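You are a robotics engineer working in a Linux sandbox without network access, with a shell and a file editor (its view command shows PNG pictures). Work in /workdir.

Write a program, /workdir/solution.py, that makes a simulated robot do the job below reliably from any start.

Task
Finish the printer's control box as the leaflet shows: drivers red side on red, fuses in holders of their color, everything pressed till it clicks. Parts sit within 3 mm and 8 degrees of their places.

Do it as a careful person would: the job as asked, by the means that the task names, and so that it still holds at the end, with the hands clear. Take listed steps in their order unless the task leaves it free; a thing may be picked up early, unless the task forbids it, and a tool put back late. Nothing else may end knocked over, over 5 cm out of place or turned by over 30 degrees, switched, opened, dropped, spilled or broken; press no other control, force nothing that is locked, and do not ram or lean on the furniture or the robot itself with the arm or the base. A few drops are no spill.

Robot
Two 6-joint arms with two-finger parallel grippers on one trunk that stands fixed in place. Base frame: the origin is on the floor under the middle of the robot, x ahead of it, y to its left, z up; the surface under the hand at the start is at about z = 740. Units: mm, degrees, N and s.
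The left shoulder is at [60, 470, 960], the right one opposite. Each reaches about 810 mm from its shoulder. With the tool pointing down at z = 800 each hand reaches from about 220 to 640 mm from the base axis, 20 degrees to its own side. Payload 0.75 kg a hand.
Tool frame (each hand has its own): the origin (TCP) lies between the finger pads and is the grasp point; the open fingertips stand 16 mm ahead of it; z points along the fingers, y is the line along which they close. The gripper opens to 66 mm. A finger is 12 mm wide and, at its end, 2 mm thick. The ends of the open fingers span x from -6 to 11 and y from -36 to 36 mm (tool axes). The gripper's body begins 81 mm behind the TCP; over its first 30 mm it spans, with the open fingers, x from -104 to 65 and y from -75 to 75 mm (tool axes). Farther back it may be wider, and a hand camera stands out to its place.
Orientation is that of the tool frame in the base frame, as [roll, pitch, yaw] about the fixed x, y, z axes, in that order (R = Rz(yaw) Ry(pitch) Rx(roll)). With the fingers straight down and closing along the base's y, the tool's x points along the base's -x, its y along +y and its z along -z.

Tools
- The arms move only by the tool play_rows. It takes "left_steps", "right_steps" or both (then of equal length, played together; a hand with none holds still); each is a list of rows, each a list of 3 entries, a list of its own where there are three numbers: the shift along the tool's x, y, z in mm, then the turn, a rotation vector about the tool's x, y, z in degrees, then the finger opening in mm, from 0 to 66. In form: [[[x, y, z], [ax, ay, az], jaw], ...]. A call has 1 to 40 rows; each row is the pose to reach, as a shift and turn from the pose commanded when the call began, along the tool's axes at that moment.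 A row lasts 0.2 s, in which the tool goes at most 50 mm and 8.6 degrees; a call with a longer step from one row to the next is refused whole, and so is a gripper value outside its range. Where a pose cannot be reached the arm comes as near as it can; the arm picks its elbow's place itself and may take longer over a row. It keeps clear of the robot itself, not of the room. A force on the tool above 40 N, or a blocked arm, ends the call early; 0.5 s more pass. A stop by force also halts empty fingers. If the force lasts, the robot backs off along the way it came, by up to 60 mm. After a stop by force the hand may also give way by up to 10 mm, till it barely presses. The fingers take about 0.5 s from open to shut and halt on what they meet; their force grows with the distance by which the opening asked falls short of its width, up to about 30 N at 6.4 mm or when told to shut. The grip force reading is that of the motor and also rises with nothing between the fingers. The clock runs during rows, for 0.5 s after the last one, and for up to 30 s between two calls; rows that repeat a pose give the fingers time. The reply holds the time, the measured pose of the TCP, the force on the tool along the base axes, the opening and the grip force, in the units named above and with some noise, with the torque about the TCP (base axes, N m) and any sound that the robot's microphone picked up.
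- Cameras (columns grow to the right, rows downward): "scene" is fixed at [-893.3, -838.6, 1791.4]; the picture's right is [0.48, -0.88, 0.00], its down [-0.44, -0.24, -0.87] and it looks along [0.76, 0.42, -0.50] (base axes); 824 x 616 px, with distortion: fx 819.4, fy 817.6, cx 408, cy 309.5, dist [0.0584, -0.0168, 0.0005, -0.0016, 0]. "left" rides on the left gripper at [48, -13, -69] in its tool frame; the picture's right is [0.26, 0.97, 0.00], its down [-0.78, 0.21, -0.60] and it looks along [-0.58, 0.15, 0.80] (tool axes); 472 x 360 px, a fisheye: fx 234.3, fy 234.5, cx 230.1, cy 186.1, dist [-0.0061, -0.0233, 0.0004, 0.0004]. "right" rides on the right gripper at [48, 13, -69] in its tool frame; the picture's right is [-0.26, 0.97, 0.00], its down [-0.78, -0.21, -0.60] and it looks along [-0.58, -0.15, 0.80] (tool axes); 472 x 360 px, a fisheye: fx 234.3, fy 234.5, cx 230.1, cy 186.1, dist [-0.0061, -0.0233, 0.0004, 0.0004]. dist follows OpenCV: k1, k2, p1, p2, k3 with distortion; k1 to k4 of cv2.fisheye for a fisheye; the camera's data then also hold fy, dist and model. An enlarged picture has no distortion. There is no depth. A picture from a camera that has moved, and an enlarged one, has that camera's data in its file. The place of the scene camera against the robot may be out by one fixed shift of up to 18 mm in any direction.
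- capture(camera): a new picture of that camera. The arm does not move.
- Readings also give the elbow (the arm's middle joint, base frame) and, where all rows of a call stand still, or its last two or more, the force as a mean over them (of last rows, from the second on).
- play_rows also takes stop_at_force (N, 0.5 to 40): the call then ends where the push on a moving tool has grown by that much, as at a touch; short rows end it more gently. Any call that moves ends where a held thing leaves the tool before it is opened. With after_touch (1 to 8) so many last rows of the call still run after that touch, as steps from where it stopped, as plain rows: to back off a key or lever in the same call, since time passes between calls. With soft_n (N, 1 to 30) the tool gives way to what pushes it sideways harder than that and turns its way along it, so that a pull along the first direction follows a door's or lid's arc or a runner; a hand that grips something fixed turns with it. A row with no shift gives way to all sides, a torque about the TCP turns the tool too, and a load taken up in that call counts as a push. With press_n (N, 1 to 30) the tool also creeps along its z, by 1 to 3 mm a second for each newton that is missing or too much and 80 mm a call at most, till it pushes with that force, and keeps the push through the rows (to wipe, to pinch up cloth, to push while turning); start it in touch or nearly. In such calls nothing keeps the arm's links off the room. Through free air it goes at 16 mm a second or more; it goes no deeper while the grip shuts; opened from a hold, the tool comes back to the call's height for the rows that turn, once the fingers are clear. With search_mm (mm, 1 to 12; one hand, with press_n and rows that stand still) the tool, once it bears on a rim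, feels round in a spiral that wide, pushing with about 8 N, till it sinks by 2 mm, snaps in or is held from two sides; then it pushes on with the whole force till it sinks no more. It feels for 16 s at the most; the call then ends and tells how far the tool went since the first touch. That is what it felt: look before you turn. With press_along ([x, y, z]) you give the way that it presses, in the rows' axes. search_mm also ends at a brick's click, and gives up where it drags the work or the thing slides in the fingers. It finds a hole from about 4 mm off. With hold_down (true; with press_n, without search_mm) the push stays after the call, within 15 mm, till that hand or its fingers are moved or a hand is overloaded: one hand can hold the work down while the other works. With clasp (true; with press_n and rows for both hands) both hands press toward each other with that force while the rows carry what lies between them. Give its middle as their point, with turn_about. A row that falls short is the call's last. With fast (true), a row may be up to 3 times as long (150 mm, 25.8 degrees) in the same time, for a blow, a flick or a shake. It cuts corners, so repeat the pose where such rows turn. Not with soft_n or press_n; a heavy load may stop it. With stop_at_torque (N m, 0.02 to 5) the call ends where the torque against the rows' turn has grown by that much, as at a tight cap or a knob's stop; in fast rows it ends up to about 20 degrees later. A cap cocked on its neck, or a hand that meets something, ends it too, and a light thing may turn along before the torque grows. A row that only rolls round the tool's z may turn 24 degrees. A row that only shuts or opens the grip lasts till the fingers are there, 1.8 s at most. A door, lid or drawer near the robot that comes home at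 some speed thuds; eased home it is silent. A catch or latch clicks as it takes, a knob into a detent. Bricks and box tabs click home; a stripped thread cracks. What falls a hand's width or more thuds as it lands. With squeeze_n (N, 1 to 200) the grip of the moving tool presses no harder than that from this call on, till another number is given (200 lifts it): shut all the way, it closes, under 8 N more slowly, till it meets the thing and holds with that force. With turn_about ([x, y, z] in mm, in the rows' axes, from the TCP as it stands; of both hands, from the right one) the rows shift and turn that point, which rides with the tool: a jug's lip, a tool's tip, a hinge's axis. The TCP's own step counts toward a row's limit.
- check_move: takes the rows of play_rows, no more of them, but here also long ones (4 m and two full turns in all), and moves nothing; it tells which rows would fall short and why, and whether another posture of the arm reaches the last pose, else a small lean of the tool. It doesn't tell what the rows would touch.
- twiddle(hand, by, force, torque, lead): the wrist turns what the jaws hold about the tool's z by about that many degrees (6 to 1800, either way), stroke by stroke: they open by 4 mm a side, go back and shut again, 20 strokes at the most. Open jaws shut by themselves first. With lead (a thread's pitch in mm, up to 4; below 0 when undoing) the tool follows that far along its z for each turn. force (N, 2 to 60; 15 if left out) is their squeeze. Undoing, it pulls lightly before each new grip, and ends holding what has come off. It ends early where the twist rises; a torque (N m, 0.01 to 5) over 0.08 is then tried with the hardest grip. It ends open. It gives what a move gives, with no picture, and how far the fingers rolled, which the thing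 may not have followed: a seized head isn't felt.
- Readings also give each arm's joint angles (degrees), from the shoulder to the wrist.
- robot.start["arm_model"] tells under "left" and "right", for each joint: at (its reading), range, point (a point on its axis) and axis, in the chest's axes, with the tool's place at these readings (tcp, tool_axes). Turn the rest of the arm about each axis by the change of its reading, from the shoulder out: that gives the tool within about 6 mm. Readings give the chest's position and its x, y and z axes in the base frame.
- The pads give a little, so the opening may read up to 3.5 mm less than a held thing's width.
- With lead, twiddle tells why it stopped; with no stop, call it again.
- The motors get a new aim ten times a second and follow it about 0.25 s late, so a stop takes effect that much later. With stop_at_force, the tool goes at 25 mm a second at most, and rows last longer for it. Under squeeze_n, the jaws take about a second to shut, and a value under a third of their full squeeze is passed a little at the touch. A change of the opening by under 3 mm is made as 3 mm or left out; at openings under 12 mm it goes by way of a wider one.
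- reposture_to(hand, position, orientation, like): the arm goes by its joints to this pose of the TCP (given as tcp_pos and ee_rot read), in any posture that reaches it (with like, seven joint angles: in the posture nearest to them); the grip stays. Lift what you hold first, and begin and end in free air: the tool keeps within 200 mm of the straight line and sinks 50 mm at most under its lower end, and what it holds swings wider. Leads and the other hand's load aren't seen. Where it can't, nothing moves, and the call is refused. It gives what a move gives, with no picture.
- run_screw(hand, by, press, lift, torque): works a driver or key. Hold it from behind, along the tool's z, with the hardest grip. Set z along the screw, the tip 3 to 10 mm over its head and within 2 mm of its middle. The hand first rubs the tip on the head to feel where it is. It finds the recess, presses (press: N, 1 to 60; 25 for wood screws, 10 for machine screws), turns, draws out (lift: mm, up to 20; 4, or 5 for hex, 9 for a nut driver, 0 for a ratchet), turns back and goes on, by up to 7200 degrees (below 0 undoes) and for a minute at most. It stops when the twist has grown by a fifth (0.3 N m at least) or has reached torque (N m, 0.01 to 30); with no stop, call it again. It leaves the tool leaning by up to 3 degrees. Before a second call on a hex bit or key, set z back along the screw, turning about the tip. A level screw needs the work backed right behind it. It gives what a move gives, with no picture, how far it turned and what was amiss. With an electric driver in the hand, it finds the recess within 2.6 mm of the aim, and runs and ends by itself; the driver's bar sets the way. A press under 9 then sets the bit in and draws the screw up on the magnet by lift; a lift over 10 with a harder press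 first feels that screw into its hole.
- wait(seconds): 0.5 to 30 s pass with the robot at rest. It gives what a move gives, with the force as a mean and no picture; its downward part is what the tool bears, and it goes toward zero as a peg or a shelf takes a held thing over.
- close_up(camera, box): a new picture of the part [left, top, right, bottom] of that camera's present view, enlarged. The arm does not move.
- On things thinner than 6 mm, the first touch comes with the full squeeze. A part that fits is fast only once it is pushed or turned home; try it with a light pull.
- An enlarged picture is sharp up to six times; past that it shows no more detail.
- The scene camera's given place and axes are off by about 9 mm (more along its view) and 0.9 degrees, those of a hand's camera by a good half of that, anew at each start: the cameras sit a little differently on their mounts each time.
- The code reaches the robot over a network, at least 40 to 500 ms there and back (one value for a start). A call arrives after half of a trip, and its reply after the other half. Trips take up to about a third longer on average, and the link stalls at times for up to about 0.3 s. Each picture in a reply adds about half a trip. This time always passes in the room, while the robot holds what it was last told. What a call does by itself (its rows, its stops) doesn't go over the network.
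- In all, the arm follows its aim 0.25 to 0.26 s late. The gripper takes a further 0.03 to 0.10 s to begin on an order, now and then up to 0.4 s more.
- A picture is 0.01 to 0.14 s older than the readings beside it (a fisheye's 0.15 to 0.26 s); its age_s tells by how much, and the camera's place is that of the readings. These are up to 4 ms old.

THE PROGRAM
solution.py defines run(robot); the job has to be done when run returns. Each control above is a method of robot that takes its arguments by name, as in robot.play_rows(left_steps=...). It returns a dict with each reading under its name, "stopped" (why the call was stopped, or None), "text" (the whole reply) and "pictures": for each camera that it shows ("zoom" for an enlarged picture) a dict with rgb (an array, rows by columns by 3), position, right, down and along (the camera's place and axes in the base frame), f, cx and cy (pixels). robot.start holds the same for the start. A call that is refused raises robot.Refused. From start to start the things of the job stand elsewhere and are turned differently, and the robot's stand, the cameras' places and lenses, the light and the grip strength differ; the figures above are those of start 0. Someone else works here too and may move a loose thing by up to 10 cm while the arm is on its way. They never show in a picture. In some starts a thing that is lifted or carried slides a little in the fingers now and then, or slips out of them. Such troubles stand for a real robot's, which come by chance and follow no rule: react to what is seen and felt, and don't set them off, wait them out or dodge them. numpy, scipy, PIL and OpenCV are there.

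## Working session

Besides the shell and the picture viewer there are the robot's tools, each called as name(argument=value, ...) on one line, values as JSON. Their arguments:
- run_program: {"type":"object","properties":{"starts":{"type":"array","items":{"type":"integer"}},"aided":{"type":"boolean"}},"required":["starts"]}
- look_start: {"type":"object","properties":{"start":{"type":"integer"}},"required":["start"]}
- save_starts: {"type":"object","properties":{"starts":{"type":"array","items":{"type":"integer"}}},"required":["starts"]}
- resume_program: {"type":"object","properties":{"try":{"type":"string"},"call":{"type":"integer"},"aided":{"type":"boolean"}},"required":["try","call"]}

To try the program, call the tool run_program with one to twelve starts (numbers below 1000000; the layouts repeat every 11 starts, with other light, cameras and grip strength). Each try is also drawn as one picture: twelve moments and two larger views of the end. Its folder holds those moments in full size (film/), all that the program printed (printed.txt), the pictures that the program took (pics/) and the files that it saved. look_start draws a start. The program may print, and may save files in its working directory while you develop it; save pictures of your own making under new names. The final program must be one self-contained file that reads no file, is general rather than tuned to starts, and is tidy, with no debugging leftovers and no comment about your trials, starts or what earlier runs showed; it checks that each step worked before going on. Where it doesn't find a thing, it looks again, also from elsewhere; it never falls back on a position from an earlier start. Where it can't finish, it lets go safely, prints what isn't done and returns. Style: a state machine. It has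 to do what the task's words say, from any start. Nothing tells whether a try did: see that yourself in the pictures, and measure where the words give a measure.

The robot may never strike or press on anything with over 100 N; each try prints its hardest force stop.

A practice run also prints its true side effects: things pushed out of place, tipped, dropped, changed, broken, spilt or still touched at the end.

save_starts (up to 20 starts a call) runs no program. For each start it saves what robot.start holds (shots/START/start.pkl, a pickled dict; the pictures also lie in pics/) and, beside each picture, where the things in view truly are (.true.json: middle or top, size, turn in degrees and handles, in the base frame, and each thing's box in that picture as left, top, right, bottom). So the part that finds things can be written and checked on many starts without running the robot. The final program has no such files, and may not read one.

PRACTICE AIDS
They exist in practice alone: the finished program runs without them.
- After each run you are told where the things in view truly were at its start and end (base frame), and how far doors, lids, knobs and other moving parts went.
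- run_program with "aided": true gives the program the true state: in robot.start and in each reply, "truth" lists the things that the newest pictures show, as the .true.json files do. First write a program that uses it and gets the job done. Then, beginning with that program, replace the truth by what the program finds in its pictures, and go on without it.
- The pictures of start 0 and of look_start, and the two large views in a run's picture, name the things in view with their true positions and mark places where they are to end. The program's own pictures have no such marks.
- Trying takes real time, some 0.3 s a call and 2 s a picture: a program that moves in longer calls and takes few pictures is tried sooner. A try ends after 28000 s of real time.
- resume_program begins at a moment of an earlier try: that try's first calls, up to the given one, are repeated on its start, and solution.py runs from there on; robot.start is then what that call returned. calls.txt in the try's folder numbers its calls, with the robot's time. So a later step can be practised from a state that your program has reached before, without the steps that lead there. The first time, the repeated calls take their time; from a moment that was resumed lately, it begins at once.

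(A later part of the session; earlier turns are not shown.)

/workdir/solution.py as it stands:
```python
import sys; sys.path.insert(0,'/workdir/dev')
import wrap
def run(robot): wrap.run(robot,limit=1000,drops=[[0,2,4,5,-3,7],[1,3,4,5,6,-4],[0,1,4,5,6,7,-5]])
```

```bash
cd /workdir; wc -l src/*; cat build.sh
```

```text
      0 src/__pycache__
     77 src/a_geometry.py
    222 src/b_shapes.py
    276 src/c_vision.py
    296 src/d_arm.py
    164 src/e_bench.py
    320 src/f_plan.py
    584 src/g_job.py
   1939 total
#!/bin/bash
# concatenates src into dev/prog.py (importable); with "final" also into solution.py
cd /workdir; cat src/[a-z]_*.py > dev/prog.py
[ "$1" = final ] && cp dev/prog.py solution.py
exit 0wc: src/__pycache__: Is a directory
```

```bash
cd /workdir; cat src/g_job.py
```

```text
# ---------------------------------------------------------------------------------------------
# The job, as a state machine: each state is a method that does one step and names the next
# ---------------------------------------------------------------------------------------------

SEEN = 0.44         # the least agreement at which a model counts as found in a picture
LOOSE = (3, 3, 3, 5, 5, 5)                  # how far a fit may stray, along and about each axis
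FLAT = (1.5, 1.5, 0.1, 0.05, 0.05, 0.7)     # the same for a thing that can only slide
UPRIGHT = (0.1, 0.1, 3, 0.5, 0.5, 0.3)      # and for one that can only rise
TROUBLES_A_STEP = 12
TABLE_GRID = lattice(np.arange(205, 740, 2.5), np.arange(-620, 620, 2.5), [0]).reshape(496, -1, 3)
DECK_GRID = lattice(np.arange(-96, 96, 1.5), np.arange(-66, 66, 1.5), [0]).reshape(88, -1, 3)
TUMBLED = [turn(*vector) for vector in Rotation.random(900, 0).as_rotvec(degrees=True)]
LOOKOUTS = [(480, 60, 15), (290, 60, 0), (300, 330, 0), (520, 330, 15)]    # x, y to the arm's side, tilt


class Job:
    def __init__(self, robot):
        self.link = Link(robot)
        self.hands = Hand(self.link, "left"), Hand(self.link, "right")
        self.bench = Bench()
        self.planner = Planner(self.bench, self.hands)
        self.calibrated = False
        self.clue = None        # where a thing was last seen that is now missed
        self.grasp = None       # the grasp under way
        self.slide = None       # by how much the box is to be slid
        self.discord = 0 * UP   # by how much the fitter and the helper differ on where the box is
        self.seat = None        # where on the box the part in the fitter's hand belongs
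        self.standing = False   # whether it stood there already when it was gripped
        self.troubles = 0       # since the last step was done
        self.retries = 0        # with the same part in hand
        self.skipped = []

    def run(self):
        state = self.wake
        while state:
            state = self.advance(state)
        undone = [kind.name for kind, _ in self.skipped + self.bench.steps]
        print(f"Not fitted: {', '.join(undone)}." if undone else "The control box is finished.")

    def advance(self, state):
        try:
            return state()
        except Trouble as trouble:
            print(f"{state.__name__}: {trouble}")
            self.troubles += 1
            self.planner.unrest = 0.1 + 0.4 * self.troubles
            if self.troubles < 2 * TROUBLES_A_STEP:
                return self.recover
            return self.finish if self.troubles < 2 * TROUBLES_A_STEP + 5 else None

    # Moving about

    @property
    def holder(self):
        """The hand that carries something."""
        return next((hand for hand in (self.planner.fitter, self.planner.helper) if hand.load), None)

    def go(self, hand, goal, jaw=None):
        if goal is None:
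            raise Trouble(f"no place for the {hand.side} hand")
        hand.play(self.planner.route(hand, goal), jaw, rest=3)

    def park(self, hand):
        if length(hand.pose[:3, 3] - hand.home[:3, 3]) > 40:
            self.go(hand, hand.home, None if hand.load else 66)

    def go_alone(self, hand, goal, jaw=None):
        self.park(self.planner.other(hand))
        self.go(hand, goal, jaw)

    def close_on(self, grasp, goal):
        """Go in from a little way back and shut the fingers; they must meet what was expected."""
        hand, width = grasp.hand, grasp.grip.width
        hand.line_up(backed(goal, 20), goal[:3, 2], 0.9)
        hand.glide(goal)
        short = gap(hand.pose, goal)[2]
        if short > 1:
            hand.glide(goal)
            if gap(hand.pose, goal)[2] > max(short - 0.6, 1):
                hand.relax()
        hand.grip(0)
        least, most = (0.5 * width, grasp.opening - 2) if grasp.use == "move" else (0.75 * width - 1, 1.15 * width + 2)
        if not least < hand.width < most:
            raise Trouble(f"the {hand.side} hand closed to {hand.width:.1f} mm, not {width:.1f} mm")

    def let_go(self, hand, spare=13):
        """Open the fingers clear of what they hold, and draw the hand back."""
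        hand.load = None
        hand.grip(hand.width + spare)
        hand.draw(-STANDOFF * hand.pose[:3, 2])

    # Looking

    def screens(self, hand, *without):
        return self.bench.scene(*without) + [STAND, FAR_END] + self.planner.other(hand).solids(without=without)

    def missing(self):
        return self.bench.missing(*{hand.load for hand in self.hands if hand.load})

    def identify(self, view, thing, slack):
        """The best pose for a thing near its present one, at rest or leaning, and how well that agrees."""
        shape, others = thing.shape, [] if thing.kind is BOX_KIND else self.bench.scene(thing)

        def room(pose):
            return clearance(solid_hull(shape, pose), others) if others else np.inf

        def guesses(attitudes, count):
            return [pose for guess in likely_poses(shape, view, thing.middle, slack, attitudes, count)
                    for pose in landings(shape, guess, view.eye, others)
                    if room(pose) > -4.5 and view.exposure(shape, pose) > 0.4]

        def judged(poses, spread, doubt=0.0):
            if not poses:
                return thing.pose, 0
            pose, score = recognise(shape, view, poses, spread)
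            sunk = min(room(pose), clearance(solid_hull(shape, pose), [TABLE_TOP])) < -4.5
            return pose, 0 if sunk and not shape.large else score * min(2 * view.exposure(shape, pose), 1) - doubt

        if shape.large:
            spread = LOOSE if self.calibrated else np.multiply(LOOSE, (4, 4, 4, 1, 1, 1))
            pose = judged(guesses(thing.kind.attitudes, 4), spread)[0]
            return judged([pose, pose @ turn(z=180)], spread)
        found = [judged(guesses(thing.kind.attitudes, 8), LOOSE)]
        if found[0][1] < SEEN + 0.3 and room(thing.pose) < slack:
            leaning = [pose for pose in guesses(TUMBLED, 14) if room(pose) < 3]
            found.append(judged(leaning, (3, 3, 3, 12, 12, 12), 0.04))
        return max(found, key=lambda one: one[1])

    def examine(self, hand, thing):
        """Take a close look at a likely place, and note the thing if it is there."""
        size = thing.shape.radius
        view = hand.close_up(thing.middle, 1.3 * size + 12, self.screens(hand))
        thing.pose, score = self.identify(view, thing, 0.4 * size + 6)
        if score > SEEN:
            self.bench.add(thing)

    def scan_table(self, hand, kinds):
        """Take an overview, and examine each patch that has the colours of something missing."""
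        overview = hand.overview()
        for kind in kinds:
            shape = self.bench.assembly() if kind is BOX_KIND else kind.shape
            grid = TABLE_GRID + (0, 0, TABLE + shape.middle[2])
            known = cast(self.screens(hand), overview.eye, unit(grid - overview.eye).reshape(-1, 3))[0] < 900
            bare = cv2.dilate(known.reshape(grid.shape[:2]).astype(np.uint8), np.ones((5, 5))) == 0
            evidence = overview.evidence(grid)[[PAINT[paint] for paint in self.bench.paints(kind)]].max(0)
            evidence *= (bare | (kind is COVER_KIND)) & (length(grid - overview.eye) < 400 + 2 * shape.radius)
            for point in peaks(evidence, grid, shape.radius, 1 if shape.large else 4 if kind is DRIVER_KIND else 2):
                if kind not in self.missing():
                    break
                thing, viewer = Thing(kind, shift(*point - shape.middle), shape), hand
                if shape.large:
                    rough = likely_poses(shape, overview, point, 0.7 * shape.radius, kind.attitudes, 1)[0]
                    thing.pose = landings(shape, rough, overview.eye, [])[0]
                    viewer, pose = next(self.lookouts_on(thing.top))
                    self.go_alone(viewer, pose, 66)
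                self.examine(viewer, thing)

    def scan_box(self, hand, kinds):
        """Look for small parts that have fallen into the box or onto it."""
        box = self.bench.box
        view = self.inspect(hand, box).behind(box.shape, box.pose)
        grid = carry(box.pose, DECK_GRID + (0, 0, self.bench.deck + 7))
        for kind in kinds:
            evidence = view.evidence(grid)[[PAINT[paint] for paint in kind.paints]].max(0)
            for point in peaks(evidence, grid, kind.shape.radius, 5):
                if kind in self.missing():
                    self.examine(hand, Thing(kind, shift(*point - kind.shape.middle), kind.shape))

    def lookouts(self, hand):
        return [shift(x, y * hand.outward, TABLE + 250) @ pointing(0, tilt) for x, y, tilt in LOOKOUTS]

    def lookouts_on(self, targets):
        """For each hand, the nearer first, a pose from which it looks down on these points."""
        span = length(np.ptp(targets, axis=0))
        for hand in sorted(self.hands, key=lambda hand: (bool(hand.load), length(targets.mean(0) - hand.shoulder))):
            yield hand, self.planner.vantage(hand, targets, (140 + span, 220 + span), (-10, 45), lambda p: 8 * p[2, 2])

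    def search_plan(self, small):
        """(scan, hand, pose) for each look: where the thing was last, all over the table, then from other sides."""
        around, box = lattice((-35, 35), (-35, 35), [TABLE + 60]), self.bench.box
        if self.clue is not None:
            looks = [(self.scan_table, around + self.clue * (1, 1, 0))]
            if small and box:
                looks.insert(int(length((self.clue - box.middle)[:2]) > 100), (self.scan_box, box.top))
            for pair in zip(*(self.lookouts_on(targets) for _, targets in looks)):
                yield from ((scan, *lookout) for (scan, _), lookout in zip(looks, pair))
        yield from ((self.scan_table, hand, pose) for hand in self.hands[::-1] for pose in self.lookouts(hand))
        for point in lattice((620, 420, 270), (0, -230, 230, -450, 450), [0]):
            yield self.scan_table, *next(self.lookouts_on(around + point))

    def inspect(self, hand, thing, slack=10):
        """Measure anew where a thing lies. Gives the view."""
        view = hand.close_up(thing.middle, thing.shape.radius + slack + 3, self.screens(hand, thing))
        known, swing = (levelled(thing.pose), 0.5) if thing.kind is BOX_KIND else (thing.pose, 4)
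        pose, score = follow(thing.shape, known, view, slack, swing)
        if thing.shape.large and length(gap(known, pose)) < 6:
            score += 0.12
        if score < SEEN + 0.1 * (not thing.shape.large):
            pose, score = max((pose, score), self.identify(view, thing, slack), key=lambda found: found[1])
        if score < SEEN:
            self.bench.miss(thing)
            self.clue = thing.middle
            raise Trouble(f"the {thing.kind.name} is not where it was")
        thing.pose = pose
        return view

    def measure_hold(self, hand):
        """See how the load sits in the fingers."""
        shape, pose = hand.load.shape, hand.pose @ hand.hold
        view = hand.close_up(carry(pose, shape.middle), shape.radius + 9, self.screens(hand))
        swings = [hand.pose @ turn(y=pitch) @ turn(z=yaw) @ hand.hold
                  for pitch in range(-40, 41, 10) for yaw in (0, -15, 15)]
        if shape.large:
            swings = [turn(z=yaw) @ pose for yaw in range(-36, 37, 6)]
        pose, score = follow(shape, pose, view, 6 + shape.radius / 15, 4, swings)
        if score > SEEN - 0.1:
            hand.hold = inverse(hand.pose) @ pose

    def sight_part(self, part):
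        """Find the box in both hands' pictures, and then a small part in the two together."""
        box = self.bench.box
        centre = (part.pose[:3, 3] + (box.pose @ self.seat)[:3, 3]) / 2
        views = [hand.close_up(centre, 75 if part.kind is KNOB_KIND else 48, self.screens(hand, box, part))
                 for hand in (self.planner.fitter, self.planner.helper)]
        own, other = (view.behind(part.shape, part.pose) for view in views)
        seen, seen_score = follow(box.shape, levelled(shift(*-self.discord) @ box.pose), other, 8, 0.5)
        pose, score = follow(box.shape, levelled(shift(*self.discord) @ seen), own, 6, 0.5)
        if min(score, seen_score) < SEEN - 0.12:
            raise Trouble("the box can't be made out")
        box.pose, self.discord = pose, 0.6 * (pose - seen)[:3, 3]
        views[1].move(pose @ inverse(seen))
        guesses = [shift(*aside) @ part.pose for aside in 2.5 * np.r_[np.eye(3), -np.eye(3)]]
        return best_fit(part.shape, part.pose, guesses, [view.behind(box.shape, box.pose) for view in views], LOOSE)

    def sight_cover(self, cover):
        """The cover hides most of the box, so the helper alone watches both, from where it saw all of the box."""
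        helper, box = self.planner.helper, self.bench.box
        view = helper.close_up((cover.middle + box.middle) / 2, 140, self.screens(helper, box, cover))
        pose, score = follow(cover.shape, cover.pose, view, 8, 2)
        box.pose = fit(box.shape, box.pose, [view.behind(cover.shape, pose)], FLAT, (3, 2, 1.2, 1.2))[0]
        return pose, score

    def measure_seating(self, part):
        """See where a part is that is held over its seat or stands on it. Gives its shift and turn from there."""
        fitter = self.planner.fitter
        if part is fitter.load:
            part.pose = fitter.pose @ fitter.hold
        pose, score = self.sight_cover(part) if part.kind is COVER_KIND else self.sight_part(part)
        if score < SEEN - 0.15:
            raise Trouble(f"the {part.kind.name} can't be made out")
        part.pose = pose
        if part is fitter.load:
            fitter.hold = inverse(fitter.pose) @ pose
        return gap(self.bench.box.pose @ self.seat, pose) * (1, 1, 1, 1, 1, part.kind is not KNOB_KIND)

    # States

    def wake(self):
        """Find out where the cameras sit on the hands."""
        for hand in self.hands:
            hand.settle()
        for hand in self.hands:
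            for pose in self.lookouts(hand)[::-1]:
                self.go_alone(hand, pose, 66)
                if hand.calibrate_camera():
                    break
        return self.search

    def search(self):
        """Look for what is missing, the large things first."""
        small = [RACK_KIND, KNOB_KIND, *FUSE_KINDS.values(), DRIVER_KIND]
        for group in ([BOX_KIND], [COVER_KIND], small) if self.calibrated else ([BOX_KIND],):
            for scan, hand, pose in self.search_plan(group is small):
                wanted = [kind for kind in group if kind in self.missing()]
                if set(wanted) <= {RACK_KIND}:
                    break
                if pose is not None and not hand.load:
                    self.go_alone(hand, pose, 66)
                    scan(hand, wanted)
        if self.bench.box and not self.calibrated:
            return self.calibrate
        if not self.bench.box or not self.parts():
            self.troubles += 3
            print(f"Not found: {', '.join(kind.name for kind in self.missing())}.")
        else:
            self.clue = None
        return self.choose

    def calibrate(self):
        """Look at the box from several sides with each hand, and learn from that how the arms err."""
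        box, sightings, misfits = self.bench.box, [], []
        for hand in sorted(self.hands, key=lambda hand: length(box.middle - hand.shoulder)):
            visited, wanted = [], len(sightings) + 4

            def sameness(pose):
                return -min([length(hand.joints(pose) - q) for q in visited] + [110]) / 15

            while len(sightings) < wanted and len(visited) < 7:
                self.go_alone(hand, self.planner.vantage(hand, box.top, (230, 400), (-10, 42), sameness), 66)
                visited.append(hand.angles)
                view = hand.close_up(box.middle, box.shape.radius + 30, self.screens(hand, box))
                pose, score = follow(box.shape, box.pose, view, 45)
                if score > SEEN - 0.05:
                    sightings.append((hand, hand.angles, inverse(hand.pose) @ pose))
                    box.pose, misfits = calibrate_arms(self.hands, sightings)
        agreed = Counter(sighting[0] for sighting, misfit in zip(sightings, misfits) if misfit < 5)
        self.calibrated = all(agreed[hand] >= 3 for hand in self.hands)
        if not self.calibrated:
            self.bench.miss(box)
            raise Trouble("the sightings of the box don't agree")
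        return self.search

    def choose(self):
        """Decide how to go on."""
        bench = self.bench
        if bench.steps and self.troubles > TROUBLES_A_STEP:
            self.skipped.append(bench.steps.pop(0))
            self.troubles = 0
        self.link.popped &= bool(bench.fitted)
        if self.link.popped and bench.box:
            return self.audit
        if not bench.steps or (self.skipped and bench.steps[0][0] in (COVER_KIND, KNOB_KIND)):
            return self.finish
        if not self.calibrated or not bench.box or not self.parts() or self.clue is not None:
            return self.search
        if self.holder is None:
            self.retries = 0
            return self.plan
        self.retries += 1
        if self.holder.load in self.parts() and self.grasp.use != "move":
            if self.holder is self.planner.fitter and self.retries <= 3:
                return self.offer
            if self.holder is self.planner.helper and self.retries <= 1:
                return self.hand_over
        return self.set_down

    def audit(self):
        """A catch was heard to let go: find the fitted part that is no longer home, if there is one."""
        bench, box = self.bench, self.bench.box
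        hand, pose = next(self.lookouts_on(box.top))
        self.go_alone(hand, pose, 66)
        self.inspect(hand, box, 25)
        self.link.popped = False
        lifts = []
        for step in bench.fitted:
            (kind, seat), rest = step, bench.assembly(step)
            if bench.closed and kind not in (COVER_KIND, KNOB_KIND):
                continue
            view = hand.close_up((box.pose @ seat)[:3, 3], kind.shape.radius + 30, self.screens(hand, box))
            pose = follow(rest, box.pose, view.behind(kind.shape, box.pose @ seat), 4, 0.5)[0]
            guesses = [pose @ seat @ shift(z=z) for z in (1.5, 3)]
            found, score = best_fit(kind.shape, pose @ seat, guesses, [view.behind(rest, pose)], UPRIGHT)
            lifts.append((gap(pose @ seat, found)[2] + 30 * max(SEEN - score, 0), step))
        lift, (kind, seat) = worst = max(lifts, key=lambda pair: pair[0])
        if lift > 0.6:
            bench.unfit(worst[1])
            bench.add(Thing(kind, box.pose @ seat @ shift(z=1.2), kind.shape))
            raise Trouble(f"a {kind.name} has come loose")
        return self.choose

    def parts(self):
        """The parts, lying or held, that would do for the present step."""
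        things = self.bench.things + [hand.load for hand in self.hands if hand.load]
        return [thing for thing in things if thing.kind in [kind for kind, _ in self.bench.steps[:1]]]

    def plan(self):
        """Decide what to take hold of: the box if it is out of reach, what is in its way, or the next part."""
        planner, box = self.planner, self.bench.box
        parts = [part for part in self.parts() if part.middle[2] > TABLE + BOARD_TOP] or self.parts()
        if self.grasp is None:
            planner.assign_roles()
        self.slide = planner.slide()[1] if planner.overreach(box.pose) > 30 else None
        if self.slide is None:
            self.grasp = planner.next_grasp(parts)
        elif blockers := planner.in_the_way(self.slide):
            options = [planner.grasp(hand, thing, "move") for hand in self.hands for thing in blockers]
            self.grasp = min(options, key=lambda option: option[0])[1]
        else:
            self.grasp = planner.grasp(planner.fitter, box, "pull", self.leverage)[1]
        if self.grasp is None:
            self.clue = parts[0].middle
            self.bench.miss(parts[0])
            raise Trouble(f"no way to get at the {parts[0].kind.name}")
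        return self.pick

    def leverage(self, grasp):
        """A handle that is off the line through the box's middle would twist the box."""
        if grasp.use != "pull":
            return 0
        return abs(np.cross(grasp.pose[:3, 3] - grasp.thing.middle, unit(self.slide))[2]) / 6

    def pick(self):
        """Look at the thing from close by, and grip it."""
        hand, thing, use = self.grasp.hand, self.grasp.thing, self.grasp.use

        def detour(grasp):
            way = gap(hand.pose, backed(grasp.pose, STANDOFF))
            return min(length(way[:3]) / 10 + length(way[3:]) / 8, 4)

        self.go_alone(hand, backed(self.grasp.pose, STANDOFF), self.grasp.opening)
        self.inspect(hand, thing)
        grasp = self.planner.grasp(hand, thing, use, lambda grasp: detour(grasp) + self.leverage(grasp))[1]
        if grasp is None:
            raise Trouble(f"the {thing.kind.name} can't be gripped as it lies")
        if detour(grasp) >= 4:
            self.go(hand, backed(grasp.pose, STANDOFF), grasp.opening)
        self.grasp, hand.jaw = grasp, grasp.opening
        self.close_on(grasp, grasp.pose)
        hold = inverse(hand.pose) @ grasp.pose @ grasp.hold
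        hand.hold = shift(y=-carry(hold, grasp.grip.centre)[1]) @ hold
        if use == "pull":
            return self.pull
        self.bench.things.remove(thing)
        hand.load, hand.held_width = thing, hand.width
        if use != "fit" or self.bench.seat_under(thing) is None:
            hand.draw(35 * UP)
            self.measure_hold(hand)
        return {"fit": self.offer, "pass": self.hand_over, "move": self.set_down}[use]

    def pull(self):
        """Slide the box over the table."""
        hand, box = self.planner.fitter, self.bench.box
        hand.draw(self.slide, force=12)
        hand.relax()
        box.pose = hand.pose @ hand.hold
        self.let_go(hand, self.grasp.opening - hand.width)
        self.inspect(hand, box, 25)
        return self.choose

    def set_down(self):
        """Put the load on a free spot, from where it can be taken well."""
        hand = self.holder
        thing = hand.load
        goal = self.planner.spot(hand, () if self.slide is None else self.planner.track(self.slide))
        self.go_alone(hand, None if goal is None else shift(z=35) @ goal)
        self.measure_hold(hand)
        goal = shift(z=TABLE - carry(goal @ hand.hold, thing.shape.corners)[:, 2].min()) @ goal
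        hand.line_up(shift(z=12) @ goal, -UP, 2, 2)
        hand.glide(shift(z=-1.5) @ goal, 3)
        hand.relax()
        thing.pose = hand.pose @ hand.hold
        self.bench.add(thing)
        self.let_go(hand)
        return self.choose

    def hand_over(self):
        """The helper holds the part out, and the fitter takes it by its top."""
        fitter, helper = self.planner.fitter, self.planner.helper
        part, meeting = helper.load, self.planner.meeting(helper)
        if meeting is None:
            raise Trouble(f"the {part.kind.name} can't be handed over as it is held")
        giver, grasp = meeting
        self.go_alone(helper, giver)
        self.go(fitter, backed(helper.pose @ helper.hold @ grasp.pose, STANDOFF), grasp.opening)
        pose = helper.pose @ helper.hold
        view = fitter.close_up(carry(pose, part.shape.middle), part.shape.radius + 14, self.screens(fitter, part))
        pose, score = follow(part.shape, pose, view, 10)
        if score < SEEN - 0.1:
            raise Trouble(f"the fitter can't make out the {part.kind.name}")
        self.close_on(grasp, pose @ grasp.pose)
        hold = inverse(fitter.pose) @ pose
        fitter.load, fitter.held_width = part, fitter.width
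        fitter.hold = shift(y=-carry(hold, grasp.grip.centre)[1]) @ hold
        self.let_go(helper, 10)
        self.measure_hold(fitter)
        self.retries = 0
        return self.offer if carry(fitter.hold, grasp.grip.centre)[2] < 1.5 else self.set_down

    def offer(self):
        """Bring the part over its seat, and the helper's camera beside it."""
        planner, box = self.planner, self.bench.box
        fitter, helper, part = planner.fitter, planner.helper, planner.fitter.load
        part.pose = fitter.pose @ fitter.hold
        self.seat = self.bench.seat_under(part)
        self.standing, self.link.clicked = self.seat is not None, False
        if not self.standing:
            cost, self.seat = planner.seating(part, fitter.hold)
            if not np.isfinite(cost):
                raise Trouble(f"the {part.kind.name} can't reach its seat as it is held")
            lift = max(SHAFT_TOP + 18 - self.seat[2, 3], 85 * part.shape.large)
            self.go_alone(fitter, shift(z=lift) @ box.pose @ self.seat @ inverse(fitter.hold))
        self.go(helper, planner.watch(part, box.pose @ self.seat), 66)
        if not (self.standing and part.shape.large):
            self.inspect(helper, box, 12)
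        return self.align

    def align(self):
        """Line the part up just above its seat, and lower it in; lift it again if it doesn't go."""
        fitter, box, part = self.planner.fitter, self.bench.box, self.planner.fitter.load
        kind = part.kind
        if self.standing:
            if self.stays_in(self.measure_seating(part)):
                return self.press
            self.standing = False
        elif kind is COVER_KIND:
            self.measure_seating(part)
        for attempt in range(9):
            goal = box.pose @ shift(z=kind.entry + (3 if attempt else 11)) @ self.seat @ inverse(fitter.hold)
            fitter.line_up(goal, -UP, 0.6 * kind.play if attempt else 2.5)
            miss = self.measure_seating(part)
            off = length(miss[:2]) + np.radians(abs(miss[5])) * min(part.shape.radius, 60) * 0.5
            if off < 0.85 * kind.play and length(miss[3:5]) < 2.5 and miss[2] < kind.entry + 7 and self.enter(miss[2]):
                return self.press
        raise Trouble(f"the {kind.name} can't be lined up")

    def enter(self, height):
        """Lower the part by feel, and wiggle it if it catches on the rim. Tells whether it is in."""
        fitter, box, part = self.planner.fitter, self.bench.box, self.planner.fitter.load
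        snug = part.kind.snug
        fitter.glide(shift(z=snug - 1.2 - height) @ fitter.pose, 2)
        miss = self.measure_seating(part)
        if miss[2] > snug + 1 and length(miss[:2]) < 2 * part.kind.play:
            start, (x, y) = fitter.angles, (box.pose @ self.seat)[:3, :2].T
            floor = fitter.pose[2, 3] + snug - 0.3 - miss[2]
            for way in (-unit(miss[0] * x + miss[1] * y), x, -x, y, -y):
                fitter.push(start, 6, 1.5 * way)
                if fitter.pose[2, 3] < floor:
                    break
            fitter.relax()
            miss = self.measure_seating(part)
        return self.stays_in(miss)

    def stays_in(self, miss):
        """Leave the part where it is if it has gone in as far as its catch, or else lift it off."""
        fitter, kind = self.planner.fitter, self.planner.fitter.load.kind
        inside = self.link.clicked or (miss[2] < kind.snug + 1.2 and length(miss[:2]) < kind.play + 0.5)
        if not inside:
            fitter.draw(15 * UP)
        return inside

    def press(self):
        """Press harder and harder till it clicks."""
        fitter, part = self.planner.fitter, self.planner.fitter.load
        start = fitter.angles
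        for force in (10, 16, 22, 28, 33):
            fitter.push(start, force)
            if self.link.clicked:
                break
        fitter.relax()
        if not self.link.clicked and not self.standing:
            raise Trouble(f"the {part.kind.name} did not click")
        return self.release

    def release(self):
        """Let go, and see that the part has stayed home; from then on it belongs to the box."""
        fitter, bench, part = self.planner.fitter, self.bench, self.planner.fitter.load
        part.pose = bench.box.pose @ self.seat
        bench.add(part)
        self.let_go(fitter)
        height = self.measure_seating(part)[2]
        if height > (2 if self.link.clicked else 0.7):
            raise Trouble(f"the {part.kind.name} stands {height:.1f} mm above its seat")
        bench.fit(part)
        self.troubles, self.planner.unrest = 0, 0.1
        return self.choose

    def recover(self):
        """After a trouble: see what the hands still hold, get them clear, and go on from there."""
        self.link.call("wait", seconds=1.0)
        for hand in self.hands:
            if hand.slipped:
                self.clue, hand.load = carry(hand.pose @ hand.hold, hand.load.shape.middle), None
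        if all(hand.load for hand in self.hands):
            self.planner.helper.load = None
        for hand in self.hands:
            if hand.load is None and hand.jaw == 0 and hand.width > 1:
                self.let_go(hand)
            elif hand.pose[2, 3] < TABLE + 130:
                hand.draw(30 * UP)
            hand.settle()
        if self.holder:
            self.measure_hold(self.holder)
        return self.choose

    def finish(self):
        """Put down what is still held, and take the hands away."""
        if self.holder:
            self.set_down()
        for hand in self.hands:
            self.park(hand)


def run(robot):
    Job(robot).run()
```

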